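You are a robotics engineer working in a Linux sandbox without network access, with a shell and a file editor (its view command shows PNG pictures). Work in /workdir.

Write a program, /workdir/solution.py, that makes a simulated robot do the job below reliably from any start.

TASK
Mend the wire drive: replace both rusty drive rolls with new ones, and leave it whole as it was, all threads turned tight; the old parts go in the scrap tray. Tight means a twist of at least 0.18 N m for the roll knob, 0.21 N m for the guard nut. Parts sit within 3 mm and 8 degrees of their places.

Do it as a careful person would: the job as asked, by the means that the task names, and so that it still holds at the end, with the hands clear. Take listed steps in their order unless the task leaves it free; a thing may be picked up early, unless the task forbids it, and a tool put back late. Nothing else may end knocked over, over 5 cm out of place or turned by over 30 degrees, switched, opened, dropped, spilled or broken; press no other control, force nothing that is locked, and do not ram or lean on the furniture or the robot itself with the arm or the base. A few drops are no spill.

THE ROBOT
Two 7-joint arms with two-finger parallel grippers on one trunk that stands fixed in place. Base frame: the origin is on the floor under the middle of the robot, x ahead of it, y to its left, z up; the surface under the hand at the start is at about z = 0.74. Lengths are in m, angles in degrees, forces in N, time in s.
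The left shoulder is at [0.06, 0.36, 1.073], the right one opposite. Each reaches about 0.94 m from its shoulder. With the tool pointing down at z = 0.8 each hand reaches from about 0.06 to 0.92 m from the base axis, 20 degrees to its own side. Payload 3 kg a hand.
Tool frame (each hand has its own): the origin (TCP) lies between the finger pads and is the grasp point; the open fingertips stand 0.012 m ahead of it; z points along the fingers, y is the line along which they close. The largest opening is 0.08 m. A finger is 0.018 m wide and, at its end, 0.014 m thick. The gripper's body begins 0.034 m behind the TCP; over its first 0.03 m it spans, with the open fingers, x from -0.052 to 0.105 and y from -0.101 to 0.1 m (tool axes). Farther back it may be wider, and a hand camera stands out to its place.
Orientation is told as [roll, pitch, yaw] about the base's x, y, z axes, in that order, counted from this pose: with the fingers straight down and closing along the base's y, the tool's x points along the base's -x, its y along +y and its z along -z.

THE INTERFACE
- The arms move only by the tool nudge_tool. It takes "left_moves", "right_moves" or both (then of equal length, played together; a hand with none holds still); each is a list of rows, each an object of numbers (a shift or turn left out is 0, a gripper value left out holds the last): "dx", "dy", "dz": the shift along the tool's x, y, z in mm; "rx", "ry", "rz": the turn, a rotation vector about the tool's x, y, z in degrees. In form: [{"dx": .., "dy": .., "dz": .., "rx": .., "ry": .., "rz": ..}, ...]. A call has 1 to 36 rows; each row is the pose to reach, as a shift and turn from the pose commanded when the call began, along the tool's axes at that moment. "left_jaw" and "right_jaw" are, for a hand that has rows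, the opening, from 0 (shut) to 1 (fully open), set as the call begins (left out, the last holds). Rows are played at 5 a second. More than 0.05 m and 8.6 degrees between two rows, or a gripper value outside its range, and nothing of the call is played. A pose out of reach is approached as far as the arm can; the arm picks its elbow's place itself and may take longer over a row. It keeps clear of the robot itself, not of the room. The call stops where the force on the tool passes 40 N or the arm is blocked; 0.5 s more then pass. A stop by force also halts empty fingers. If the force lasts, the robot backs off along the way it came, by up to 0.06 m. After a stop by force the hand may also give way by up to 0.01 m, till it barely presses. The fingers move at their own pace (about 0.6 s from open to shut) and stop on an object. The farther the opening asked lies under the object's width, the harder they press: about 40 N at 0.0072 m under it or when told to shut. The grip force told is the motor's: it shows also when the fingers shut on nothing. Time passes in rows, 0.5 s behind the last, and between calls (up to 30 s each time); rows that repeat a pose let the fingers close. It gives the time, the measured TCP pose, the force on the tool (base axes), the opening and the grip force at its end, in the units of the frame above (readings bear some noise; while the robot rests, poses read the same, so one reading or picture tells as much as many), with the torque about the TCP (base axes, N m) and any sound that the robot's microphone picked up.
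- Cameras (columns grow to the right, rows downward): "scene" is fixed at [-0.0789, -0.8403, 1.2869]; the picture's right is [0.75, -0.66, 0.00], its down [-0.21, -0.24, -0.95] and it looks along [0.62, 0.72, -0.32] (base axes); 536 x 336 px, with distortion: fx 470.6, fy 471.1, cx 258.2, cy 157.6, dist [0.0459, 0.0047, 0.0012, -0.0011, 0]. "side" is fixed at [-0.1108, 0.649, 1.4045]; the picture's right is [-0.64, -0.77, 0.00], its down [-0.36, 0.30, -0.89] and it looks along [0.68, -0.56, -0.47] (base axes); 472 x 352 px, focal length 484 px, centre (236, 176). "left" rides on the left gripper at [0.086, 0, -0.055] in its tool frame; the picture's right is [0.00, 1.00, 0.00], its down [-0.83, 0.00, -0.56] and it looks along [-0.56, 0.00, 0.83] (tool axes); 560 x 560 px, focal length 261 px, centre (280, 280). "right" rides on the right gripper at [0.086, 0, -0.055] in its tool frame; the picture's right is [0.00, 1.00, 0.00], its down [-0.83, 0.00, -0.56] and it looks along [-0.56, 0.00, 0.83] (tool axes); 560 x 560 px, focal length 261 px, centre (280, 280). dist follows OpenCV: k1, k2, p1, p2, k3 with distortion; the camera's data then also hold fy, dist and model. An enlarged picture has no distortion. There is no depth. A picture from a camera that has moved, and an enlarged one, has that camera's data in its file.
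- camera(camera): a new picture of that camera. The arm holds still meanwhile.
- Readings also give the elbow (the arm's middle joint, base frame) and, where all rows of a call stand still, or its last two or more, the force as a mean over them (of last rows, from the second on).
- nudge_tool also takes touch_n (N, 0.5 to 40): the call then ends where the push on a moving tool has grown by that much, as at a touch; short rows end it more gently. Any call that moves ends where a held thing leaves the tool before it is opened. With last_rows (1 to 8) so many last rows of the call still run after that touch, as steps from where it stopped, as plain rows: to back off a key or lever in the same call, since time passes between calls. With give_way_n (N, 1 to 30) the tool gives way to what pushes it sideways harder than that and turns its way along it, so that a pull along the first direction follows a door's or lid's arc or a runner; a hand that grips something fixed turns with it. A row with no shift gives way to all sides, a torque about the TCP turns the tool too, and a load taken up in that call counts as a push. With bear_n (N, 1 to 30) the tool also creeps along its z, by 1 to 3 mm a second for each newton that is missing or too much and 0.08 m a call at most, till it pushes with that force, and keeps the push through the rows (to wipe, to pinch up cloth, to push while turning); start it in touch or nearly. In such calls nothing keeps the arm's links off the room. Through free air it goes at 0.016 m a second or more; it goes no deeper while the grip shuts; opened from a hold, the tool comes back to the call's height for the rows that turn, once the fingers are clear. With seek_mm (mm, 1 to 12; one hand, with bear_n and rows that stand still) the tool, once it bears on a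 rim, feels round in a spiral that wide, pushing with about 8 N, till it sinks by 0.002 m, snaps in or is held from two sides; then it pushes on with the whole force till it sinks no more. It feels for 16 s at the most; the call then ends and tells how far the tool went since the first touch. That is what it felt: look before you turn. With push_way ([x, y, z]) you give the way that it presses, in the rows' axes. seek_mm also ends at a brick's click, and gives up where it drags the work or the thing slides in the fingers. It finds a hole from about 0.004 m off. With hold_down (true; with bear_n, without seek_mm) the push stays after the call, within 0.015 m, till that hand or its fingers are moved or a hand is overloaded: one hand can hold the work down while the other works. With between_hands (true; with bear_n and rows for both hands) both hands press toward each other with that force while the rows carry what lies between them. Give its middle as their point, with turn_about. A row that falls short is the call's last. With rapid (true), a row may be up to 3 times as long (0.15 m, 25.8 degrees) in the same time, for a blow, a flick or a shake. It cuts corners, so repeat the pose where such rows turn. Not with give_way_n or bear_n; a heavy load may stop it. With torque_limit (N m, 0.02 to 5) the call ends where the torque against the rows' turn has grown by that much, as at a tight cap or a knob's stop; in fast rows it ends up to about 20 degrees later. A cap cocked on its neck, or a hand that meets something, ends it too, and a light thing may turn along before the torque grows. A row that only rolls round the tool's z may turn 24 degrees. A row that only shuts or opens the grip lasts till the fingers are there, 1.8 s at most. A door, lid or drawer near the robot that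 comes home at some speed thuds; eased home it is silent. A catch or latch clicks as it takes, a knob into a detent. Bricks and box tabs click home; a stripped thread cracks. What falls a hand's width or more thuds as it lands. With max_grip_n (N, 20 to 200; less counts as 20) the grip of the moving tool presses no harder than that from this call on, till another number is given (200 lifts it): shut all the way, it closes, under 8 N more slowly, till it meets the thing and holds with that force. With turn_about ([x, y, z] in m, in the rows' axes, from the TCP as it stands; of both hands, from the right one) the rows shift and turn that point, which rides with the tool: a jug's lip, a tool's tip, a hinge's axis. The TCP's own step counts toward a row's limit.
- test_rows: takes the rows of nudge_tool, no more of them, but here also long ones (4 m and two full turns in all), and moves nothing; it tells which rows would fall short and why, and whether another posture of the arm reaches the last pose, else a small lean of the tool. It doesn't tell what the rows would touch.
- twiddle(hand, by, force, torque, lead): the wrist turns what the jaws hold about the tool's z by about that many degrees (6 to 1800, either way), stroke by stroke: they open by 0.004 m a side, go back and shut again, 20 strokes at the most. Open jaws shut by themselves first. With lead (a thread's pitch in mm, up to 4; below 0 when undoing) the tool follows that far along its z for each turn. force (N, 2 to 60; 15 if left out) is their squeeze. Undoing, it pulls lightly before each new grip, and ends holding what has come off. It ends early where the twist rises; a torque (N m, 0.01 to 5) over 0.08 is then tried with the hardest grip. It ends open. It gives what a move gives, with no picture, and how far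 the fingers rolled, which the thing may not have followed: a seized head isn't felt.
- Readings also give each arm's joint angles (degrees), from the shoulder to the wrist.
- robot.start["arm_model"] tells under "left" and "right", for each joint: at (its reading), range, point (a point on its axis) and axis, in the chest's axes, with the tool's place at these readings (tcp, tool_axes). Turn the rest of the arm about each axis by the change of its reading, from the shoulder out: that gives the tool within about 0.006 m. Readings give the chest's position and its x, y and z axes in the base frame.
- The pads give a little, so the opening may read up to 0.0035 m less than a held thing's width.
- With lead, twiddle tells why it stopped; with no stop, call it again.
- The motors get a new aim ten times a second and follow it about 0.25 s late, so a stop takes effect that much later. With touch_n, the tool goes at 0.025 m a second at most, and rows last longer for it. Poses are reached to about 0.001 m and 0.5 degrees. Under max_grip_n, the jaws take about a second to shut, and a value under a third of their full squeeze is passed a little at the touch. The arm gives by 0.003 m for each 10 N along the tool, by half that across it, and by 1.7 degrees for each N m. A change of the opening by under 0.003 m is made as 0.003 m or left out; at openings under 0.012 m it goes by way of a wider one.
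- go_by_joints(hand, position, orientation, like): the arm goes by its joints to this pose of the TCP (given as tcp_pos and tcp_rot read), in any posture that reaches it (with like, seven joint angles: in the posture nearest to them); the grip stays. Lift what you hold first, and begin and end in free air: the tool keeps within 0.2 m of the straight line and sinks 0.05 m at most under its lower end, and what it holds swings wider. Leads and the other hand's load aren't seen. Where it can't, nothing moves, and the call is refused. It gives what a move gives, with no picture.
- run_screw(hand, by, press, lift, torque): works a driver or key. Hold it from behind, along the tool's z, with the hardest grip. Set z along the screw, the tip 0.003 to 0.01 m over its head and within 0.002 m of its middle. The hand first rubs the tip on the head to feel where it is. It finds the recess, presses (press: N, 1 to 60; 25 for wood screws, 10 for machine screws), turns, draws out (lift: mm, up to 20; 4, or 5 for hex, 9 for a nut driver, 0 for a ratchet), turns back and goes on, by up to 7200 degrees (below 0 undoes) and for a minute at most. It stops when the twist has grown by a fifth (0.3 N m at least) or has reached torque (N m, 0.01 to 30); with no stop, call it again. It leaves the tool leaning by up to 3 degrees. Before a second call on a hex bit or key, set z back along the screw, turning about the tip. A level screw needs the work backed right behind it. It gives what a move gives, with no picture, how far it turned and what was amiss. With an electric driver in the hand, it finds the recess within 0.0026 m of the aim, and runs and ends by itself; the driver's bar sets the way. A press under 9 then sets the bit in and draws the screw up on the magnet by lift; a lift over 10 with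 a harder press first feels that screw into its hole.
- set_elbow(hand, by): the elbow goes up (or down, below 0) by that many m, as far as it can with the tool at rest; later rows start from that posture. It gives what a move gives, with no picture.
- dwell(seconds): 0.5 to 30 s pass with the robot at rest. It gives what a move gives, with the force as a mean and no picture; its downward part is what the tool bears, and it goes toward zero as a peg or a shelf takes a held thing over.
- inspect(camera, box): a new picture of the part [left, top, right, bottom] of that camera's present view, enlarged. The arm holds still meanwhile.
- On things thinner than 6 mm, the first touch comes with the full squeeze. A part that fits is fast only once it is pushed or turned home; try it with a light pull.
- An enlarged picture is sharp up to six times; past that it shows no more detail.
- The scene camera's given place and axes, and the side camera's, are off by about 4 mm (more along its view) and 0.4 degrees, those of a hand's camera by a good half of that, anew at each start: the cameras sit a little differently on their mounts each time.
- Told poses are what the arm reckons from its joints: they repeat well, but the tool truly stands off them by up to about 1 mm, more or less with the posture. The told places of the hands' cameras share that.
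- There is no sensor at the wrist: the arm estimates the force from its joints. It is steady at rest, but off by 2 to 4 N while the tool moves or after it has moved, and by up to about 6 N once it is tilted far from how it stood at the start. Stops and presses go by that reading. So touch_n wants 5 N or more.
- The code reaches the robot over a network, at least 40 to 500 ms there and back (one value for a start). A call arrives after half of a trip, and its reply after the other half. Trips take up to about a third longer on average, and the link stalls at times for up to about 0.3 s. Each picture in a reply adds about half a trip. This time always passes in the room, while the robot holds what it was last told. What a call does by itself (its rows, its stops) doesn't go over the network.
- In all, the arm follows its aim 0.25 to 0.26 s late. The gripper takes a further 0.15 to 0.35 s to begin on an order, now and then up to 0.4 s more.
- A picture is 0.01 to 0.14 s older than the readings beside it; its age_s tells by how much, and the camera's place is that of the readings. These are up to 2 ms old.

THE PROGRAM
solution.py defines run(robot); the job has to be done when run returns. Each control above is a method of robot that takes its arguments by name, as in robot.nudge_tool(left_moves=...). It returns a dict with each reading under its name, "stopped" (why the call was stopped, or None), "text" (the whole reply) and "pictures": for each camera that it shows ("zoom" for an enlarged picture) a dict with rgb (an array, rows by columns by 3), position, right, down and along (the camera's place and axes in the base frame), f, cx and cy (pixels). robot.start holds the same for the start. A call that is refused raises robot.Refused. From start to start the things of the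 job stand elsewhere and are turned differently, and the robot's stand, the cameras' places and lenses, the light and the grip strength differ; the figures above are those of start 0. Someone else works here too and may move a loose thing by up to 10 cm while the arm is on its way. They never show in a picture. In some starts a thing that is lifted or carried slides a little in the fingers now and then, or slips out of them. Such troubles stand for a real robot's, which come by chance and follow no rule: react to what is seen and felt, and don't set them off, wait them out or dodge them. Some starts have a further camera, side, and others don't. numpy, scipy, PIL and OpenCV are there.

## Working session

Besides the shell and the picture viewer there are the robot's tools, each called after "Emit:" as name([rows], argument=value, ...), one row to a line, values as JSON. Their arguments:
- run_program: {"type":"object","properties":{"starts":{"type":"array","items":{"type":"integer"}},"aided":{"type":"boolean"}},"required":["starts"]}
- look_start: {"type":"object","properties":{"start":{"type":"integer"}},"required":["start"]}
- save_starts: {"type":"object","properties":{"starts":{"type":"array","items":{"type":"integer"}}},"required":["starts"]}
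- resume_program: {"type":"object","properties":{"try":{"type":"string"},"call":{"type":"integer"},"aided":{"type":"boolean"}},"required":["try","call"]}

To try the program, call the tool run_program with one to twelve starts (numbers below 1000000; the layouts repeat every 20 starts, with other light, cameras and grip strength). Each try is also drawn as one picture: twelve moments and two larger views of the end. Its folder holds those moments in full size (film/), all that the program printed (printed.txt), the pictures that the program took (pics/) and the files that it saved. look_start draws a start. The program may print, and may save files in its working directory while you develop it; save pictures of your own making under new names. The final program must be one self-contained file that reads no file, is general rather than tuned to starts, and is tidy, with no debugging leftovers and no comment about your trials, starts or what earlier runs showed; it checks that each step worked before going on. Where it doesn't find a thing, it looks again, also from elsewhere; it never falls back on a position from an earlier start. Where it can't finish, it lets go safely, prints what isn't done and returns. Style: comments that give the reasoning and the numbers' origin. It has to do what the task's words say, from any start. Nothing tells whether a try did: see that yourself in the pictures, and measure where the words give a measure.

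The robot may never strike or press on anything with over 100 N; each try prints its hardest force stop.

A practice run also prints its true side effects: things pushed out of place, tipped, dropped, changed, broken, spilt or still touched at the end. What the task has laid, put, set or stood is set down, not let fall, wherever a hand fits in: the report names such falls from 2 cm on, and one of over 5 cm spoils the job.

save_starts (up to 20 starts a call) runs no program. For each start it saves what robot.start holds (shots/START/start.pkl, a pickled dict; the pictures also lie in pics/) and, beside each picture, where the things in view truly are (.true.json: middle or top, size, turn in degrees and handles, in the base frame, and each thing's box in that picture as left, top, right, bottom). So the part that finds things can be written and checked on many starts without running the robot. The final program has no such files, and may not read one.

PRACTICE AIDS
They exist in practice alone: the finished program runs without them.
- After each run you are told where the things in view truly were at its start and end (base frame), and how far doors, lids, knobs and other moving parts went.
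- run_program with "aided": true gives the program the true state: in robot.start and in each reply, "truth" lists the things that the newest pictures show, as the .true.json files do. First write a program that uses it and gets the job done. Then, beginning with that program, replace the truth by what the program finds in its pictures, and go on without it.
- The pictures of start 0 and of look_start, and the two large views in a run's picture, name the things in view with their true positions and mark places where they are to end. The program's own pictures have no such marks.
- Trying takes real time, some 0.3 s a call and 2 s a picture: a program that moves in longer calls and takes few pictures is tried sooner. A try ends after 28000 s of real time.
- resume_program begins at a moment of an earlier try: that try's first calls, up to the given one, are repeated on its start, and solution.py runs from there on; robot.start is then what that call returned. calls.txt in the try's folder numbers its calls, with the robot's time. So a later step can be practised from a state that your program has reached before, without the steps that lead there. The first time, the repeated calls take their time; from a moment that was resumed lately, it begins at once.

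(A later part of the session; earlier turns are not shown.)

View /workdir/v/m.png

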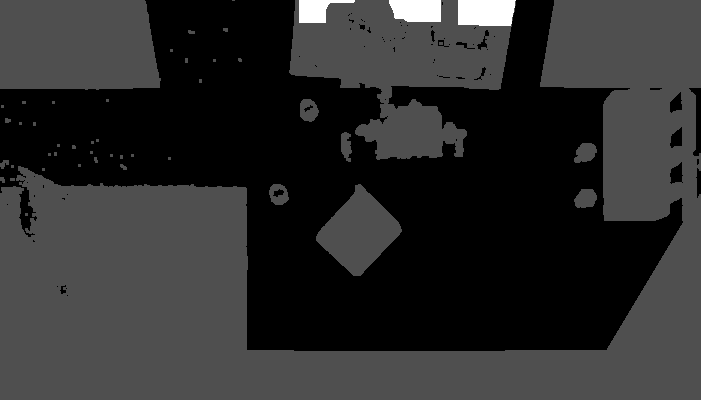

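```bash
cd /workdir && wc -l main.py dev/footer.py && cat main.py
```

```text
 1122 main.py
   54 dev/footer.py
 1176 total
"""Mend the wire drive: swap both rusty drive rolls for new ones.

The leaflet builds the drive as rolls, roll knobs, guard, guard nut. The program undoes
that from the top, lays the old rolls in the scrap tray and builds it up again in the
leaflet's order. Both hands always point straight down, so a pose is a point and a yaw.
Lengths are in m and angles in degrees. The parts' sizes were measured in enlarged
pictures of the hand cameras; all places come from the pictures of the present run.
"""
from dataclasses import dataclass
from typing import Callable

import cv2
import numpy as np
from scipy.spatial.transform import Rotation

# Heights: the bench is given, the rest is the drive's build.
BENCH = 0.740
TRAY_FLOOR = BENCH + 0.004
TRAY_RIM = BENCH + 0.030
DECK = BENCH + 0.050          # top of the drive's housing; the guard stands on it
ROLL_SEAT = DECK + 0.006      # shoulder of a shaft
POST_TOP = DECK + 0.056       # tip of the guard's stud
TRAVEL = BENCH + 0.160        # TCP height at which even the held guard clears the post by 18 mm
HOVER = 0.100                 # TCP over a part's top for a close look; open fingers clear all

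SHAFT_OFFSET = 0.039          # each shaft from the post, along the guard
TRAY_SIZE = (0.135, 0.115)

# A hand that points down ends 0.80 m from its shoulder (arm model); stay short of that.
REACH = 0.793
EASY_REACH = 0.770            # leaves the elbow bent enough for fine work
SHOULDER = (0.06, 0.36)
FULL_OPENING = 0.08

# The twist aimed at is half as much again as the task's, since one torque reading
# scatters by 0.05 N m. The pads slip at about 0.55 N m under GRIP, which spares the threads.
TWIST_MARGIN = 0.12
GRIP = 40
TRIES = 4


class Unfinished(Exception):
    """A step failed and has no way left to succeed."""


class Dropped(Exception):
    """The held part has left the fingers."""


# ---------------------------------------------------------------- geometry

def unit(angle):
    return np.array([np.cos(np.radians(angle)), np.sin(np.radians(angle))])


def turned(points, angle):
    """2D points (rows) turned about the origin."""
    c, s = unit(angle)
    return np.asarray(points, float) @ np.array([[c, s], [-s, c]])


def nearest_turn(angle, period, to=0.0):
    """The angle that equals `angle` modulo `period` and lies nearest to `to`."""
    return to + (angle - to + period / 2) % period - period / 2


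def distance(a, b):
    return float(np.linalg.norm(np.subtract(a, b)))


def at(xy, z):
    return np.array([xy[0], xy[1], z], float)


def tool_axes(rpy):
    return Rotation.from_euler("xyz", rpy, degrees=True).as_matrix() @ np.diag([-1.0, 1.0, -1.0])


# ---------------------------------------------------------------- pictures

def colour_mask(rgb, hue, spread, saturation, value=30):
    """Pixels within `spread` of a hue (OpenCV's 0..180). Hue holds from light to light."""
    h, s, v = cv2.split(cv2.cvtColor(rgb, cv2.COLOR_RGB2HSV).astype(int))
    return (np.abs((h - hue + 90) % 180 - 90) <= spread) & (s >= saturation) & (v >= value)


def red(rgb):
    return colour_mask(rgb, 1, 6, 115)


def yellow(rgb):
    return colour_mask(rgb, 24, 7, 130, 60)


def blue(rgb):
    return colour_mask(rgb, 112, 12, 60, 70)


def rust(rgb):
    return colour_mask(rgb, 13, 6, 80, 20)


def green(rgb):
    return colour_mask(rgb, 65, 24, 36, 25)


def black(rgb):
    """Grey pixels that are clearly darker than the bench in the same picture."""
    bench = green(rgb)
    level = np.median(rgb[..., 1][bench]) if bench.any() else 110
    return (rgb.max(2) < 0.8 * level) & (np.ptp(rgb, axis=2) < 8 + 0.1 * rgb.max(2)) & rgb.any(2)


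class Plan:
    """A picture redrawn on a level plane: rows run along x, columns along y."""

    def __init__(self, picture, middle, z, half, step):
        n = int(round(half / step))
        self.corner = np.asarray(middle, float) - n * step
        self.step = step
        ticks = np.arange(2 * n + 1) * step
        x, y = np.meshgrid(self.corner[0] + ticks, self.corner[1] + ticks, indexing="ij")
        self.columns, self.rows = project(picture, np.dstack([x, y, np.full_like(x, z)]))
        # Smooth away the grain, and whatever is finer than the plan's cells.
        pixels_a_cell = step * picture["f"] / distance(picture["position"], at(middle, z))
        source = cv2.GaussianBlur(picture["rgb"], (0, 0), max(0.5, 0.5 * pixels_a_cell))
        self.rgb = cv2.remap(source, self.columns.astype(np.float32) - 0.5,
                             self.rows.astype(np.float32) - 0.5, cv2.INTER_LINEAR)

    def sample(self, layer, points):
        cells = ((np.asarray(points) - self.corner) / self.step).astype(np.float32)
        return cv2.remap(layer.astype(np.float32), cells[..., 1].copy(), cells[..., 0].copy(),
                         cv2.INTER_LINEAR, borderMode=cv2.BORDER_REPLICATE)

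    def blobs(self, mask):
        """(middle, length, width, direction of the length) of each patch's tightest box."""
        mask = cv2.morphologyEx(mask.astype(np.uint8), cv2.MORPH_CLOSE, np.ones((3, 3)))
        mask = cv2.morphologyEx(mask, cv2.MORPH_OPEN, np.ones((2, 2)))
        for outline in cv2.findContours(mask, cv2.RETR_EXTERNAL, cv2.CHAIN_APPROX_SIMPLE)[0]:
            middle, (a, b), angle = cv2.minAreaRect(outline[:, 0, ::-1].astype(np.float32))
            yield (self.corner + np.array(middle) * self.step, (max(a, b) + 1) * self.step,
                   (min(a, b) + 1) * self.step, angle if a >= b else angle + 90)

    def share_around(self, mask, middle, radius):
        ring = middle + radius * unit(np.arange(0, 360, 10)).T
        return float(self.sample(mask, ring[None]).mean())


def project(picture, points):
    rays = np.asarray(points, float) - picture["position"]
    depth = np.maximum(rays @ picture["along"], 1e-3)
    return (picture["cx"] + picture["f"] * (rays @ picture["right"]) / depth,
            picture["cy"] + picture["f"] * (rays @ picture["down"]) / depth)


def fit_circle(picture, guess, z, radius, weights, search):
    """Middle of a circle within `search` of the guess, or None.

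    `weights` mix red, green and blue into a shade that rises outward across the circle.
    """
    plan = Plan(picture, guess, z, radius + search + 0.003, 0.0002)
    shade = cv2.GaussianBlur(plan.rgb.astype(np.float32) @ np.float32(weights), (0, 0), 1.0)

    # Coarse: the middle at which the gradients along the circle point outward most.
    r = radius / plan.step
    i, j = np.mgrid[-int(r) - 4:int(r) + 5, -int(r) - 4:int(r) + 5]
    length = np.maximum(np.hypot(i, j), 1)
    band = np.exp(-0.5 * ((length - r) / 1.5) ** 2) / length
    score = sum(cv2.filter2D(slope, -1, (band * outward).astype(np.float32))
                for slope, outward in zip(np.gradient(shade), (i, j)))
    cells = np.moveaxis(np.indices(score.shape), 0, -1) * plan.step + plan.corner
    score[np.linalg.norm(cells - guess, axis=2) > search] = -np.inf
    middle = cells[np.unravel_index(score.argmax(), score.shape)]

    # Fine: the steepest point on each of 60 spokes, and a circle through those that agree.
    spokes = unit(np.arange(0, 360, 6)).T
    radii = radius + np.linspace(-0.0012, 0.0012, 49)
    profiles = plan.sample(shade, middle + spokes[:, None] * radii[None, :, None])
    edge = radii[np.gradient(cv2.blur(profiles, (5, 1)), axis=1).argmax(1)]
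    clear = profiles[:, -8:].mean(1) - profiles[:, :8].mean(1) > 6
    design = np.column_stack([spokes, np.ones(len(spokes))])
    good = clear
    for tolerance in (0.0006, 0.0004, 0.0003):
        if good.mean() < 0.55:
            return None
        fit = np.linalg.lstsq(design[good], edge[good], rcond=None)[0]
        good = clear & (np.abs(design @ fit - edge) < tolerance)
    if good.mean() < 0.55 or abs(fit[2] - radius) > 0.0004 + 0.03 * radius:
        return None
    return middle + fit[:2]


def square_direction(picture, middle, z):
    """Direction (modulo 90) of the sides of a roll's 12.8 mm square hole."""
    plan = Plan(picture, middle, z, 0.012, 0.0001)
    shade = plan.rgb.astype(np.float32).sum(2)
    along = np.linspace(-0.0055, 0.0055, 23)

    def side(depth, angle):
        line = np.column_stack([np.full_like(along, depth), along])
        return plan.sample(shade, np.array([middle + turned(line, angle + k) for k in range(0, 360, 90)]))

    angles = np.arange(0, 90, 0.5)
    contrast = np.array([(side(0.0067, a) - side(0.0061, a)).mean() for a in angles])
    # The peak is flat-topped; its middle is the mean direction of its upper part.
    weight = np.maximum(contrast - 0.7 * contrast.max(), 0)
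    x, y = unit(4 * angles) @ weight
    return float(np.degrees(np.arctan2(y, x)) / 4)


def guard_direction(picture, middle, z):
    """Direction (modulo 180) of the guard's length: the main axis of its yellow patch."""
    plan = Plan(picture, middle, z, 0.1, 0.0005)
    # The opening drops the brass wire guides, which are thin, if they touch the patch.
    mask = cv2.morphologyEx(yellow(plan.rgb).astype(np.uint8), cv2.MORPH_OPEN, np.ones((5, 5)))
    outlines = cv2.findContours(mask, cv2.RETR_EXTERNAL, cv2.CHAIN_APPROX_SIMPLE)[0]
    if not outlines:
        return None
    m = cv2.moments(cv2.convexHull(max(outlines, key=cv2.contourArea)))
    if m["m00"] * plan.step ** 2 < 0.8 * GUARD.length * GUARD.width:
        return None
    return float(np.degrees(np.arctan2(2 * m["mu11"], m["mu02"] - m["mu20"])) / 2)


# ---------------------------------------------------------------- parts

@dataclass(frozen=True)
class Kind:
    name: str
    width: float                # across the fingers
    length: float
    height: float
    grip: float                 # TCP over the part's top; the fingertips stay 3 mm over its rest
    colour: Callable
    mark: float = 0.0           # radius of the circle on its top that gives its middle
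    shade: tuple = ()           # colour mix that rises outward across that circle
    pitch: float = 0.0          # of its thread: M6 and M8
    tight: float = 0.0          # N m, from the task


NUT = Kind("guard nut", 0.032, 0.032, 0.020, -0.003, red, 0.0043, (1, -1, 0), 0.00125, 0.21)
KNOB = Kind("roll knob", 0.026, 0.026, 0.016, 0.0, black, 0.0033, (0.33, 0.33, 0.33), 0.001, 0.18)
GUARD = Kind("guard", 0.055, 0.156, 0.044, -0.008, yellow, 0.0047, (1, 0, -1))
NEW_ROLL = Kind("new roll", 0.040, 0.040, 0.014, 0.001, blue, 0.018, (1, 0, -1))
OLD_ROLL = Kind("rusty roll", 0.040, 0.040, 0.014, 0.001, rust)


@dataclass(eq=False)
class Part:
    kind: Kind
    xy: np.ndarray
    foot: float = BENCH
    direction: float = 0.0      # of the guard's length, or of a roll's square hole
    loose: bool = True          # lies by itself: not in a hand, on the drive or in the tray

    @property
    def top(self):
        return self.foot + self.kind.height


def spot_parts(picture, kind, middle, half, foot=BENCH, ground=green):
    """Rough middles of the things of a kind that lie on `ground` at height `foot`."""
    # At half height a part's top and its visible side spread equally to both sides of its
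    # middle. Of a new roll only the ring on its top is blue.
    level = foot + kind.height * (1.0 if kind in (NEW_ROLL, GUARD) else 0.5)
    plan = Plan(picture, middle, level, half, 0.001)
    around = ground(plan.rgb) if ground else None
    found = []
    for xy, length, width, _ in plan.blobs(kind.colour(plan.rgb)):
        slant = distance(xy, picture["position"][:2]) / (picture["position"][2] - level)
        spread = kind.height * slant + 0.005
        if (0.78 * kind.length < length < kind.length + spread
                and 0.78 * kind.width < width < kind.width + (spread if kind is GUARD else 0.007)
                and (around is None or plan.share_around(around, xy, length / 2 + 0.012) > 0.3)):
            found.append(xy)
    return found


def spot_trays(picture, middle, half):
    """(middle, direction of the length) of each red patch that has the tray's size."""
    plan = Plan(picture, middle, TRAY_RIM, half, 0.001)
    return [(xy, direction) for xy, length, width, direction in plan.blobs(red(plan.rgb))
            if -0.012 < length - TRAY_SIZE[0] < 0.03 and -0.012 < width - TRAY_SIZE[1] < 0.03]


# ---------------------------------------------------------------- one arm

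class Arm:
    def __init__(self, robot, side):
        self.robot, self.side = robot, side
        self.sign = 1 if side == "left" else -1
        self.reply = robot.start
        self.yaw = self.reply[side + "_tcp_rot"][2]
        # Rows count from the commanded pose, which is not told; aim and axes keep track of it.
        self.aim, self.axes = self.position, self.measured_axes
        # The last joint's range, less what the shoulder's swing takes of it over the bench.
        self.yaws = sorted((-195 * self.sign, 65 * self.sign))
        self.middle_yaw = -65 * self.sign
        self.camera_shift = None
        self.held = None

    def read(self, name):
        return self.reply[f"{self.side}_{name}"]

    @property
    def position(self):
        return np.array(self.read("tcp_pos"), float)

    @property
    def measured_axes(self):
        return tool_axes(self.read("tcp_rot"))

    @property
    def measured_yaw(self):
        return nearest_turn(self.read("tcp_rot")[2], 360, self.yaw)

    def stretch(self, xy):
        return np.linalg.norm(np.subtract(xy, (SHOULDER[0], SHOULDER[1] * self.sign)), axis=-1)

    def trim(self, share=1.0):
        """Take a share of the gap between measured and commanded pose as a standing error."""
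        self.aim = self.aim + share * (self.position - self.aim)
        gap = Rotation.from_matrix(self.axes.T @ self.measured_axes).as_rotvec()
        self.axes = self.axes @ Rotation.from_rotvec(share * gap).as_matrix()

    def play(self, poses, opening=None, **options):
        """Run through (point, yaw) poses in one call; gives why it stopped, or None."""
        rows = []
        for point, yaw in poses:
            shift = 1000 * self.axes.T @ (point - self.aim)
            turn = Rotation.from_matrix(self.axes.T @ tool_axes((0, 0, yaw))).as_rotvec(degrees=True)
            rows.append(dict(zip(("dx", "dy", "dz", "rx", "ry", "rz"), map(float, (*shift, *turn)))))
        options[self.side + "_moves"] = rows
        if opening is not None:
            options[self.side + "_jaw"] = float(np.clip(opening / FULL_OPENING, 0, 1))
        start = self.aim
        self.reply = self.robot.nudge_tool(**options)
        self.aim, self.yaw = np.array(poses[-1][0], float), poses[-1][1]
        self.axes = tool_axes((0, 0, self.yaw))
        stopped = self.reply["stopped"]
        if stopped and "row's line" in stopped and distance(start, self.aim) > 0:
            way = (self.aim - start) / distance(start, self.aim)
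            self.aim = start + way * (way @ (self.position - start))
        elif stopped or "bear_n" in options or distance(self.position, self.aim) > 0.012:
            self.trim()
            self.yaw = self.measured_yaw
< truncated lines 351-811 >
...    self.set_down(arm, *self.free_spot(arm, arm.held, other), BENCH)

    def persist(self, part, step):
        """Run a step that carries a part, and again whenever the part falls or isn't got home."""
        for _ in range(2 * TRIES):
            try:
                if step():
                    return
                if self.active.held:
                    self.set_aside(self.active)     # a fresh grip puts it straight again
            except Dropped:
                arm = self.active
                print(f"The {part.kind.name} slipped out of the {arm.side} hand; looking for it.")
                arm.held = None
                part.xy, part.foot, part.loose = arm.position[:2], BENCH, True
                arm.move(at(arm.aim, max(arm.aim[2], TRAVEL)), opening=FULL_OPENING)
                self.search(part)
        raise Unfinished(f"the {part.kind.name} could not be put in its place")

    def park(self, arm):
        """Set the held part aside; if it falls on the way, where it lands will do."""
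        self.persist(arm.held, lambda: arm.held is None or self.set_aside(arm) or True)

    # ------------------------------------------------------------ threads

    def stroke_ends(self, stud):
        """Yaws at which an undoing stroke begins and ends. On a knob the fingers would
        meet the post beyond 60 degrees from across the drive; the nut stands free."""
        sweep = 60 if stud.fastener.kind is KNOB else 80
        middle = self.cross_yaw(stud.arm)
        return max(middle - sweep, stud.arm.yaws[0]), min(middle + sweep, stud.arm.yaws[1])

    def swing_back(self, stud, z, yaw):
        """Open by 4 mm a side and roll back for a new grip (a rolling row may turn 24)."""
        arm, point = stud.arm, at(stud.xy, z)
        arm.held = None
        arm.aim, wait = arm.aim, [(point, arm.yaw)] * 2
        count = int(np.ceil(abs(yaw - arm.yaw) / 21))
        roll = [(point, arm.yaw + (yaw - arm.yaw) * k / count) for k in range(1, count + 1)]
        if arm.play(wait + roll, stud.fastener.kind.width + 0.008):
            raise Unfinished(f"the fingers met something at the {stud.name}")
        arm.trim(0.4)

    def lifts_off(self, arm, z):
        """Pull 5 mm above z. On its thread the part stays and the arm gives, with about 15 N."""
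        arm.play([(at(arm.aim, z + 0.005), arm.yaw)] * 2)
        return arm.position[2] > z + 0.003

    def unscrew(self, stud):
        """Turn the nut or knob off its stud and lift it away."""
        arm, part = stud.arm, stud.fastener
        kind = part.kind
        begin, end = self.stroke_ends(stud)
        lead = kind.pitch * (end - begin) / 360
        z = part.top + kind.grip
        if not self.close_on(arm, part, begin, kind.width + 0.010):
            raise Unfinished(f"the {kind.name} on the {stud.name} could not be gripped")
        stud.xy, stud.turns = part.xy, 0.0
        # Both threads are about six turns long; twice that leaves room for slipping pads.
        while stud.turns < 13:
            first = None
            if stud.turns < 0.8:
                arm.shut()
                first = arm.position[:2], arm.measured_yaw
            # The stroke ends in a light pull, which lifts the part once it is free.
            poses = arm.line(at(stud.xy, z + lead + 0.003), end, turn_step=21)
            arm.play([(arm.aim, arm.yaw)] * 2 + poses, 0.0, max_grip_n=GRIP)
            if not arm.grips(kind):
                raise Unfinished(f"the {kind.name} on the {stud.name} is no longer in the fingers")
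            stud.turns += (end - begin) / 360
            z += lead
            if arm.position[2] > z + 0.0015 and self.lifts_off(arm, z + 0.002):
                break
            if first:
                # The gripped part pulls the hand onto its axis along the closing line;
                # two such lines cross on the axis, in the arm's own reckoning.
                ways = np.array([unit(first[1] + 90), unit(arm.measured_yaw + 90)])
                if abs(np.linalg.det(ways)) > 0.5:
                    stud.xy = np.linalg.solve(ways, [ways[0] @ first[0], ways[1] @ arm.position[:2]])
            self.swing_back(stud, z, begin)
        else:
            raise Unfinished(f"the {kind.name} does not come off the {stud.name}")
        arm.held, self.gripped_turn = part, 0.0
        print(f"The {kind.name} came off the {stud.name} after {stud.turns:.1f} turns.")

    def thread_on(self, stud):
        """Set the held nut or knob on its stud and run it down; tells whether it is home."""
        arm, part = stud.arm, stud.fastener
        kind = part.kind
        end, begin = self.stroke_ends(stud)
        lead = kind.pitch * (begin - end) / 360
        seated = stud.seat + kind.height + kind.grip
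        z = seated + THREAD_TURNS * kind.pitch
        if not self.slide_on(arm, stud.xy, begin, z):
            return False
        z = arm.position[2]
        arm.play(arm.line(at(stud.xy, z - lead - 0.001), end, turn_step=15))
        z -= lead
        if self.lifts_off(arm, z):
            arm.move(at(arm.aim, TRAVEL), step=0.02)
            return False
        turns = (begin - end) / 360
        while turns < 13:
            self.swing_back(stud, z, begin)
            z = max(z - lead, seated)
            # Near the seat go slowly: the stop comes 0.25 s late, and the twist grows
            # by 0.015 N m for each degree.
            near = turns > THREAD_TURNS - 0.9
            arm.shut()
            stopped = arm.play(arm.line(at(stud.xy, z - 0.0005), end, turn_step=7 if near else 21),
                               torque_limit=kind.tight + (0.05 if near else 0.12))
            turns += (begin - arm.measured_yaw) / 360
            if stopped and self.tighten(stud, z):
                break
        else:
            raise Unfinished(f"the {kind.name} on the {stud.name} does not get tight")
        part.xy, part.foot, part.loose = stud.xy, stud.seat, False
        arm.move(at(arm.aim, part.top + 0.03))
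        return True

    def tighten(self, stud, z):
        """Turn on in small steps till the measured twist is enough; False if it runs free."""
        arm, kind = stud.arm, stud.fastener.kind
        end, begin = self.stroke_ends(stud)
        point, opening = at(stud.xy, z), kind.width + 0.008
        self.swing_back(stud, z, begin)
        # The reading's offset depends on the way the joints last turned: take it turning on.
        arm.play(arm.line(point, begin - 6))
        rest = arm.twist(6)
        arm.shut()
        twist = 0.0
        while arm.yaw > begin - 60 and twist < kind.tight + TWIST_MARGIN:
            arm.play([(point, arm.yaw - 2)])
            twist = arm.read("wrist_torque")[2] - rest
            if twist > kind.tight + TWIST_MARGIN:
                twist = arm.twist() - rest
        arm.open(opening)
        if twist < kind.tight + TWIST_MARGIN:
            return False
        print(f"The {kind.name} on the {stud.name} is tight: {twist:.2f} N m.")
        return True

    # ------------------------------------------------------------ fitting

    def slide_on(self, arm, xy, yaw, z):
        """Lower the held part over a stud till the TCP is at z; tells whether it got there."""
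        # The stud's tip stands at most 23 mm over the foot of a part that is in its place.
        reach_in = 0.003 if arm.held.kind.pitch else 0.023 if arm.held.kind is NEW_ROLL else 0.015
        arm.travel(xy, z + reach_in + 0.012, yaw)
        if self.has_slid(arm):
            print(f"The {arm.held.kind.name} has slid in the fingers; taking a fresh grip.")
            return False
        above = at(xy, z + reach_in + 0.003)
        arm.move(above, step=0.005)
        arm.settle(above)
        arm.lower(z - 0.005)
        if arm.position[2] > z + 0.0018:        # it stands on the rim: feel for the hole
            arm.play([(arm.aim, arm.yaw)] * 2, bear_n=8, seek_mm=3)
            if arm.position[2] > z + 0.0018:
                arm.lower(z - 0.005)
        if abs(arm.position[2] - z) < 0.0025:
            return True
        arm.move(at(arm.aim, z + reach_in + 0.012), step=0.005)
        return False

    def fit_part(self, arm, part, stud, yaw, foot):
        """Put the held roll or guard over a stud and let go of it."""
        kind = part.kind
        if not self.slide_on(arm, stud.xy, yaw, foot + kind.height + kind.grip):
            return False
        arm.open(kind.width + (0.020 if kind is GUARD else 0.008))
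        part.xy, part.foot, part.loose = stud.xy, foot, False
        arm.move(at(arm.aim, part.top + 0.03), step=0.02)
        return True

    def lift_off(self, arm, part, stud):
        """Draw a roll or the guard straight up off its stud."""
        part.xy = stud.xy
        self.use(arm)
        for _ in range(TRIES):
            if self.close_on(arm, part, self.cross_yaw(arm), min(FULL_OPENING, part.kind.width + 0.012)):
                arm.held, self.gripped_turn = part, 0.0
                return
        raise Unfinished(f"the {part.kind.name} on the {stud.name} could not be gripped")

    def scrap(self, arm, roll):
        """Lay a rusty roll in the tray, beside any that is there already."""
        taker = arm if arm.stretch(self.tray) < EASY_REACH else min(self.arms, key=lambda a: a.stretch(self.tray))
        if arm.held and taker is not arm:
            self.set_aside(arm, taker)
        if not taker.held:
            self.pick_up(taker, roll)
        for _ in range(TRIES):
            expected = self.tray
            taker.travel(self.tray, TRAVEL + 0.03, self.cross_yaw(taker))
            picture = taker.look()
            trays = spot_trays(picture, expected, 0.25)
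            if not trays:
                taker.move(at(taker.aim, TRAVEL + 0.15))
                trays = spot_trays(taker.look(), expected, 0.35)
            if not trays:
                raise Unfinished("the scrap tray is not to be found")
            self.tray, self.tray_direction = min(trays, key=lambda tray: distance(tray[0], expected))
            if distance(self.tray, expected) < 0.02:
                break
            if taker.stretch(self.tray) > REACH:
                return False
        # The floor is 126 mm long: two rolls fit 28 mm to each side of its middle, with the
        # fingers closing across the tray.
        there = spot_parts(picture, OLD_ROLL, self.tray, 0.07, TRAY_FLOOR, None)
        room = self.ground.clearance(self.tops(roll), TRAY_FLOOR + OLD_ROLL.height + OLD_ROLL.grip,
                                     hand_boxes(OLD_ROLL.width + 0.010))
        places = [self.tray + side * 0.028 * unit(self.tray_direction) for side in (1, -1)]
        yaws = np.arange(nearest_turn(self.tray_direction, 10, taker.yaws[0] + 5), taker.yaws[1], 10)

        def merit(choice):
            xy, yaw = choice
            gap = min([distance(xy, other) for other in there], default=1.0)
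            return (min(gap, 0.05) * 10 + min(room(xy, yaw), 0.008) - 1e-5 * abs(yaw - taker.yaw)
                    - 0.01 * taker.stretch(xy) - (taker.stretch(xy) > REACH))
        self.set_down(taker, *max(((xy, yaw) for xy in places for yaw in yaws), key=merit), TRAY_FLOOR)
        roll.loose = False
        return True

    # ------------------------------------------------------------ the steps

    def take_off_fastener(self, stud):
        for _ in range(TRIES):
            if self.measure(stud.arm, stud.fastener, self.cross_yaw(stud.arm)):
                self.unscrew(stud)
                self.park(stud.arm)
                return
        raise Unfinished(f"the {stud.fastener.kind.name} on the {stud.name} was not seen")

    def take_off_guard(self):
        self.lift_off(self.post.arm, self.guard, self.post)
        self.park(self.post.arm)

    def scrap_roll(self, shaft, roll):
        self.lift_off(shaft.arm, roll, shaft)
        self.persist(roll, lambda: self.scrap(shaft.arm, roll))

    def fit_roll(self, shaft):
        arm = shaft.arm
        roll = min((roll for roll in self.new_rolls if roll.loose), key=lambda roll: arm.stretch(roll.xy))

        def step():
            self.pick_up(arm, roll)
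            # The shafts' flats are square to the drive.
            yaw = nearest_turn(self.along - self.gripped_turn, 90, self.cross_yaw(arm))
            return self.fit_part(arm, roll, shaft, yaw, ROLL_SEAT)
        self.persist(roll, step)

    def fit_guard(self):
        arm = self.post.arm

        def step():
            self.pick_up(arm, self.guard)
            if not self.fit_part(arm, self.guard, self.post, self.cross_yaw(arm), DECK):
                return False
            self.guard.direction = self.along
            return True
        self.persist(self.guard, step)

    def fit_fastener(self, stud):
        def step():
            self.pick_up(stud.arm, stud.fastener)
            return self.thread_on(stud)
        self.persist(stud.fastener, step)

    def steps(self):
        """(what, how) in order: the leaflet backward, then forward."""
        steps = [("take off the guard nut", lambda: self.take_off_fastener(self.post)),
                 ("take off the guard", self.take_off_guard)]
        for i, name in enumerate(("left", "right")):
            steps.append((f"take off the {name} knob", lambda i=i: self.take_off_fastener(self.shafts[i])))
            steps.append((f"scrap the {name} rusty roll",
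                          lambda i=i: self.scrap_roll(self.shafts[i], self.old_rolls[i])))
        for i, name in ((1, "right"), (0, "left")):
            steps.append((f"fit the {name} new roll", lambda i=i: self.fit_roll(self.shafts[i])))
        for i, name in enumerate(("left", "right")):
            steps.append((f"screw on the {name} knob", lambda i=i: self.fit_fastener(self.shafts[i])))
        return [("find the parts", self.survey), *steps, ("put back the guard", self.fit_guard),
                ("screw on the guard nut", lambda: self.fit_fastener(self.post))]

    def stand_clear(self):
        """Set down whatever is still held and take both hands away."""
        for arm in self.arms:
            try:
                if arm.held:
                    self.set_aside(arm)
            except (Unfinished, Dropped, self.robot.Refused) as trouble:
                print(f"The {arm.side} hand could not set its part down: {trouble}")
            try:
                if arm.read("grasp_force") > 5:
                    arm.open(arm.read("opening") + 0.008)
                arm.held = None
                self.rest(arm)
            except (Unfinished, self.robot.Refused) as trouble:
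                print(f"The {arm.side} hand could not draw back: {trouble}")


THREAD_TURNS = 6.0


def run(robot):
    job = Job(robot)
    steps = job.steps()
    try:
        while steps:
            steps[0][1]()
            print("Done:", steps.pop(0)[0])
    except (Unfinished, robot.Refused) as trouble:
        print(f"Stopped: {trouble}.")
        print("Not done:", "; ".join(what for what, _ in steps))
    job.stand_clear()
```

```bash
cd /workdir && cat dev/footer.py && ls runs | tail -20 && nproc
```

```text
# ---- development only
_run=run
class _Proxy:
    def __init__(s,robot):
        s._r=robot; s.start=robot.start; s.Refused=robot.Refused; s.n=0; s.f=open('log.txt','w'); s.t={}
    def __getattr__(s,name):
        fn=getattr(s._r,name)
        def call(**k):
            import inspect as I
            r=fn(**k); s.n+=1
            h='left' if ('left_moves' in k or k.get('camera')=='left') else 'right' if ('right_moves' in k or k.get('camera')=='right') else s.h
            s.h=h
            who='/'.join(f.function for f in I.stack()[1:5][::-1] if f.function not in('play','<lambda>'))
            o={a:(round(b,3) if isinstance(b,float) else b) for a,b in k.items() if 'moves' not in a and a not in('camera','max_grip_n','seconds')}
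            ex=[l for l in r['text'].split('\n') if not any(l.startswith(w) for w in ['left','right','chest','clock','stopped']) and 'times;' not in l]
            tr=''
            cur={}
            for t in r.get('truth',[]):
                if 'centre' in t and any(w in t['name'] for w in ['roll','guard','scrap']):
                    key=(t['name'],tuple(t['centre']),t['yaw'],t['tilt']); cur[key]=1
                    if key not in s.t: tr+=' <%s %s y%.0f t%s>'%(t['name'].replace(' drive','').replace(' ','_'),','.join('%.0f'%(1000*v) for v in t['centre']),t['yaw'],t['tilt'])
            s.t.update(cur)
            s.f.write('%d %.0fs %s %s %s p%s r%s F%s Tz%.2f o%.1f/%.0f %s %s%s\n'%(s.n,r['clock'],h[0].upper(),who,o or '',','.join('%.1f'%(1000*v) for v in r[h+'_tcp_pos']),','.join('%.1f'%v for v in r[h+'_tcp_rot']),','.join('%.0f'%v for v in r[h+'_wrist_force']),r[h+'_wrist_torque'][2],1000*r[h+'_opening'],r[h+'_grasp_force'],('STOP['+r['stopped'][:400].replace('the commanded pose','cp').replace('the force on the tool changed by as much as was asked; cp now lies on the row\'s line, as far along as the tool got','touch')+']') if r['stopped'] else '',ex or '',tr)); s.f.flush()
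            return r
        return call
def run(robot):
    global print
    import builtins,time
    p=_Proxy(robot); t0=time.time()
    def print(*a):
        p.f.write('## '+' '.join(map(str,a))+'\n'); p.f.flush()
        if not str(a[0]).startswith('Done'): builtins.print(*a)
    oc=Job.calibrate
    def cal(s,arm,part,yaw):
        r=oc(s,arm,part,yaw); p.f.write('## calib %s %s %s %s\n'%(arm.side,r,arm.camera_shift,part.xy)); return r
    Job.calibrate=cal
    om=Job.measure
    def me(s,arm,part,yaw):
        r=om(s,arm,part,yaw); p.f.write('## measure %s %s %s dir %.1f\n'%(part.kind.name,r,np.round(part.xy*1000,1),part.direction)); return r
    Job.measure=me
    oi=Job.in_hand
    def ih(s,arm):
        r=oi(s,arm); p.f.write('## in_hand %s\n'%(None if r is None else np.round(r*1000,2))); return r
    Job.in_hand=ih
    ou=Job.unscrew
    def un(s,stud):
        r=ou(s,stud); p.f.write('## felt axis %s along %.2f\n'%(np.round(stud.xy*1000,1),s.along)); return r
    Job.unscrew=un
    try: _run(p)
    finally:
        Job.calibrate=oc; Job.measure=om; Job.in_hand=oi; Job.unscrew=ou
        builtins.print('real',round(time.time()-t0))
002_start0
003_start0
004_start0
005_start0
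006_start0
007_start0
008_start0
009_start0
010_start0
011_start0
012_start15
2
```

```bash
cd /workdir && sed -n 350,590p main.py
```

```text
    def line(self, point, yaw=None, step=0.04, turn_step=8.0):
        """Poses from the commanded one to the goal, inside a row's limits of 0.05 m and 8.6."""
        yaw = self.yaw if yaw is None else yaw
        count = int(np.ceil(max(distance(point, self.aim) / step, abs(yaw - self.yaw) / turn_step, 1)))
        return [(self.aim + (point - self.aim) * k / count, self.yaw + (yaw - self.yaw) * k / count)
                for k in range(1, count + 1)]

    def move(self, point, yaw=None, opening=None, step=0.04):
        """A straight move through free air; it must arrive."""
        yaw = self.yaw if yaw is None else yaw
        for _ in range(TRIES):
            poses = self.line(point, yaw, step)
            # 20 rows keep a call's turn under 180 degrees, where it would be ambiguous.
            for first in range(0, len(poses), 20):
                if self.play(poses[first:first + 20], opening):
                    break
            if distance(self.position, point) < 0.003 and abs(self.measured_yaw - yaw) < 2:
                return
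            self.trim()
            self.yaw = self.measured_yaw
        raise Unfinished(f"the {self.side} hand can't get to {np.round(point, 3)}")

    def travel(self, xy, z, yaw=None, opening=None):
        """Up, across and down, over everything on the bench."""
        if distance(xy, self.aim[:2]) > 0.015 or yaw not in (None, self.yaw):
            if self.aim[2] < TRAVEL - 0.001:
                self.move(at(self.aim, TRAVEL))
            self.move(at(xy, max(z, TRAVEL)), yaw, opening)
            if z >= TRAVEL:
                return
        self.move(at(xy, z), yaw, opening)

    def settle(self, point):
        """Joint friction leaves the hand up to 1 mm off; the bores allow little more."""
        for _ in range(3):
            if distance(self.position[:2], point[:2]) < 0.0004:
                return
            self.trim(0.8)
            self.play([(point, self.yaw)])

    def lower(self, z, force=8):
        """Straight down to z or to a touch; tells whether it touched. Under 5 N is noise."""
        goal = at(self.aim, z)
        step = max(0.002, distance(goal, self.aim) / 16)
        return bool(self.play(self.line(goal, step=step), touch_n=force))

    def shut(self):
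        self.play([(self.aim, self.yaw)] * 2, 0.0, max_grip_n=GRIP)

    def open(self, opening):
        self.held = None
        self.play([(self.aim, self.yaw)] * 2, opening)

    def grips(self, kind):
        """The pads give, so the opening may read 3.5 mm under the part's width."""
        return -0.004 < self.read("opening") - kind.width < 0.003

    def twist(self, readings=4):
        """Mean torque about the vertical; it grows when a thread resists being tightened."""
        total = 0.0
        for _ in range(readings):
            self.reply = self.robot.dwell(seconds=0.5)
            total += self.read("wrist_torque")[2]
        return total / readings

    def look(self, point=None, half=None):
        """The whole picture, or the part that shows `half` to each side of a point."""
        if point is None:
            self.reply = self.robot.camera(camera=self.side)
            picture = dict(self.reply["pictures"][self.side])
        else:
            lens = dict(self.robot.start["pictures"][self.side])
            mount = tool_axes(self.robot.start[self.side + "_tcp_rot"]).T
            lens["position"] = self.position + self.measured_axes @ mount @ (
                lens["position"] - self.robot.start[self.side + "_tcp_pos"])
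            for axis in ("right", "down", "along"):
                lens[axis] = self.measured_axes @ mount @ lens[axis]
            size = lens["rgb"].shape[0]
            # Enlarging more than six times shows nothing new.
            reach = np.clip(1.2 * half * lens["f"] / distance(lens["position"], point), size / 12, size / 2)
            u, v = np.clip(project(lens, point), reach, size - reach)
            box = [int(u - reach), int(v - reach), int(u - reach) + int(2 * reach), int(v - reach) + int(2 * reach)]
            self.reply = self.robot.inspect(camera=self.side, box=box)
            picture = dict(self.reply["pictures"]["zoom"])
        if self.camera_shift is not None:
            picture["position"] = picture["position"] + at(turned(self.camera_shift, self.measured_yaw), 0)
        return picture


# ---------------------------------------------------------------- room on the bench

def hand_boxes(opening):
    """The gripper as boxes (x0, x1, y0, y1, underside over the TCP) at yaw 0, base axes."""
    half = opening / 2
    return [(-0.011, 0.011, -half - 0.016, half + 0.016, -0.012),   # fingertips
            (-0.011, 0.011, -half - 0.027, half + 0.027, 0.008),    # the fingers flare out
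            (-0.022, 0.022, -0.102, 0.102, 0.034),                  # body
            (-0.110, 0.053, -0.020, 0.020, 0.046)]                  # camera, and the box opposite


class Ground:
    """How high things stand on the bench, in cells of 2 mm around the robot's front."""

    MIDDLE, HALF, STEP = (0.6, 0.0), 0.7, 0.002

    def __init__(self, pictures):
        bench = white = False
        for picture in pictures:
            plan = Plan(picture, self.MIDDLE, BENCH, self.HALF, self.STEP)
            # The open fingers and the gripper's body fill the picture's lower corners and edge.
            seen = (plan.rows < 335) | ((plan.rows < 470) & (np.abs(plan.columns - picture["cx"]) < 80))
            is_green = green(plan.rgb) & seen
            level = np.median(plan.rgb[..., 1][is_green]) if is_green.any() else 110
            bench = bench | is_green
            white = white | ((plan.rgb.min(2) > 1.4 * level) & seen)
        self.corner = plan.corner
        # What isn't bench is in the fingers' way. Wide white patches are leaflets, which stand tall.
        bench = cv2.morphologyEx(bench.astype(np.uint8), cv2.MORPH_CLOSE, np.ones((3, 3)))
        white = cv2.morphologyEx((white & ~bench.astype(bool)).astype(np.uint8), cv2.MORPH_CLOSE, np.ones((9, 9)))
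        self.tops = np.where(bench, BENCH, BENCH + 0.02).astype(np.float32)
        self.tops[cv2.morphologyEx(white, cv2.MORPH_OPEN, np.ones((25, 25))) > 0] = BENCH + 0.25

    def paint(self, tops, middle, direction, box, top):
        x0, x1, y0, y1 = box
        corners = middle + turned([(x0, y0), (x1, y0), (x1, y1), (x0, y1)], direction)
        cv2.fillConvexPoly(tops, np.round((corners - self.corner) / self.STEP)[:, ::-1].astype(np.int32), top)

    def paint_centred(self, tops, middle, direction, length, width, top):
        self.paint(tops, middle, direction, (-length / 2, length / 2, -width / 2, width / 2), top)

    def clearance(self, tops, z, boxes):
        """A function (spots, yaw) -> how far boxes that hang at height z stay from all else."""
        layers = []
        for x0, x1, y0, y1, under in boxes:
            free = (tops < z + under - 0.002).astype(np.uint8)
            x, y = np.meshgrid(np.linspace(x0, x1, int((x1 - x0) / 0.008) + 2),
                               np.linspace(y0, y1, int((y1 - y0) / 0.008) + 2))
            layers.append((cv2.distanceTransform(free, cv2.DIST_L2, 5) * self.STEP,
                           np.column_stack([x.ravel(), y.ravel()])))

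        def room(spots, yaw):
            least = np.inf
            for gaps, points in layers:
                cells = (np.asarray(spots)[..., None, :] + turned(points, yaw) - self.corner) / self.STEP
                cells = np.clip(np.round(cells).astype(int), 0, len(gaps) - 1)
                least = np.minimum(least, gaps[cells[..., 0], cells[..., 1]].min(-1))
            return least
        return room


# ---------------------------------------------------------------- the job

@dataclass(eq=False)
class Stud:
    """The post or a shaft, with the arm that works there and the nut or knob that is on it."""
    name: str
    xy: np.ndarray
    seat: float                 # foot of the nut or knob when it is tight
    arm: Arm
    fastener: Part
    turns: float = 0.0          # how far it had to be turned to come off


class Job:
    def __init__(self, robot):
        self.robot = robot
        self.arms = [Arm(robot, "left"), Arm(robot, "right")]
        self.active = None
        self.parts = []
        self.ground = None

    # ------------------------------------------------------------ finding things

    def survey(self):
        """Find the drive, the tray and the new rolls from above; look from more places if need be."""
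        pictures, nuts, trays, rolls = [], [], [], []
        for x, y in ((0.54, 0.18), (0.44, 0.32), (0.66, 0.30)):
            for arm in sorted(self.arms, key=lambda arm: -arm.sign * arm.aim[1]):
                arm.move(np.array([x, y * arm.sign, BENCH + 0.36]), 0.0, FULL_OPENING)
            for arm in self.arms:
                picture = arm.look()
                pictures.append(picture)
                area = picture["position"][:2] + (0.2, 0), 0.45
                nuts += spot_parts(picture, NUT, *area, DECK + GUARD.height, yellow)
                trays += [(distance(xy, area[0]), xy, direction) for xy, direction in spot_trays(picture, *area)]
                for xy in spot_parts(picture, NEW_ROLL, *area):
                    if all(distance(xy, other) > 0.025 for other in rolls):
                        rolls.append(xy)
            if nuts and trays and len(rolls) >= 2:
                break
        else:
            raise Unfinished("the drive, the scrap tray and two new rolls were not all seen")

        self.tray, self.tray_direction = min(trays, key=lambda tray: tray[0])[1:]
        post = min(nuts, key=lambda xy: xy[0])      # a leaflet's drawing would lie behind the drive
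        self.new_rolls = [Part(NEW_ROLL, xy) for xy in sorted(rolls, key=lambda xy: distance(xy, post))[:2]]
        self.parts += self.new_rolls
        self.ground = Ground(pictures)
        # Loose things are drawn in afresh each time, where they then are.
        for roll in self.new_rolls:
            self.ground.paint_centred(self.ground.tops, roll.xy, 0, 0.066, 0.066, BENCH)
        self.ground.paint_centred(self.ground.tops, self.tray, self.tray_direction,
                                  TRAY_SIZE[0] + 0.05, TRAY_SIZE[1] + 0.05, BENCH)
        self.plan_work(post)

    def plan_work(self, post):
        """Measure the drive from close by and share the work between the arms."""
        # The arm on the drive's side takes the nut and the guard.
        arm = min(self.arms, key=lambda arm: arm.stretch(post))
        nut = Part(NUT, post, DECK + GUARD.height, loose=False)
        self.along = 90.0
        for _ in range(2):      # the second look is along the guard, where no side of it shows
            yaw = self.cross_yaw(arm)
            if not self.measure(arm, nut, yaw):
                raise Unfinished("the guard nut was not seen from close by")
            along = guard_direction(arm.look(at(nut.xy, nut.foot), 0.09), nut.xy, nut.foot)
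            if along is None:
                raise Unfinished("the guard was not seen from close by")
            self.along = nearest_turn(along, 180, 90)
            if abs(self.cross_yaw(arm) - yaw) < 8:
                break
        self.post = Stud("post", nut.xy, nut.foot, arm, nut)
        self.guard = Part(GUARD, nut.xy, DECK, self.along, loose=False)

        # Whatever an arm can't reach has to be passed over by way of the bench.
        def trouble(arm, xy):
            stretch = arm.stretch(xy)
            passes = (arm.stretch(self.tray) > EASY_REACH) + np.mean(
                [arm.stretch(roll.xy) > REACH for roll in self.new_rolls])
            return 10 * (stretch > EASY_REACH) + passes + (20 if stretch > EASY_REACH else 1) * stretch

        self.shafts, self.old_rolls = [], []
        for name, sign in (("left shaft", 1), ("right shaft", -1)):
            xy = nut.xy + sign * SHAFT_OFFSET * unit(self.along)
            knob = Part(KNOB, xy, ROLL_SEAT + OLD_ROLL.height, loose=False)
            self.shafts.append(Stud(name, xy, knob.foot, min(self.arms, key=lambda arm: trouble(arm, xy)), knob))
            self.old_rolls.append(Part(OLD_ROLL, xy, ROLL_SEAT, loose=False))
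        self.parts += [nut, self.guard, *self.old_rolls, *(shaft.fastener for shaft in self.shafts)]

    def cross_yaw(self, arm):
```

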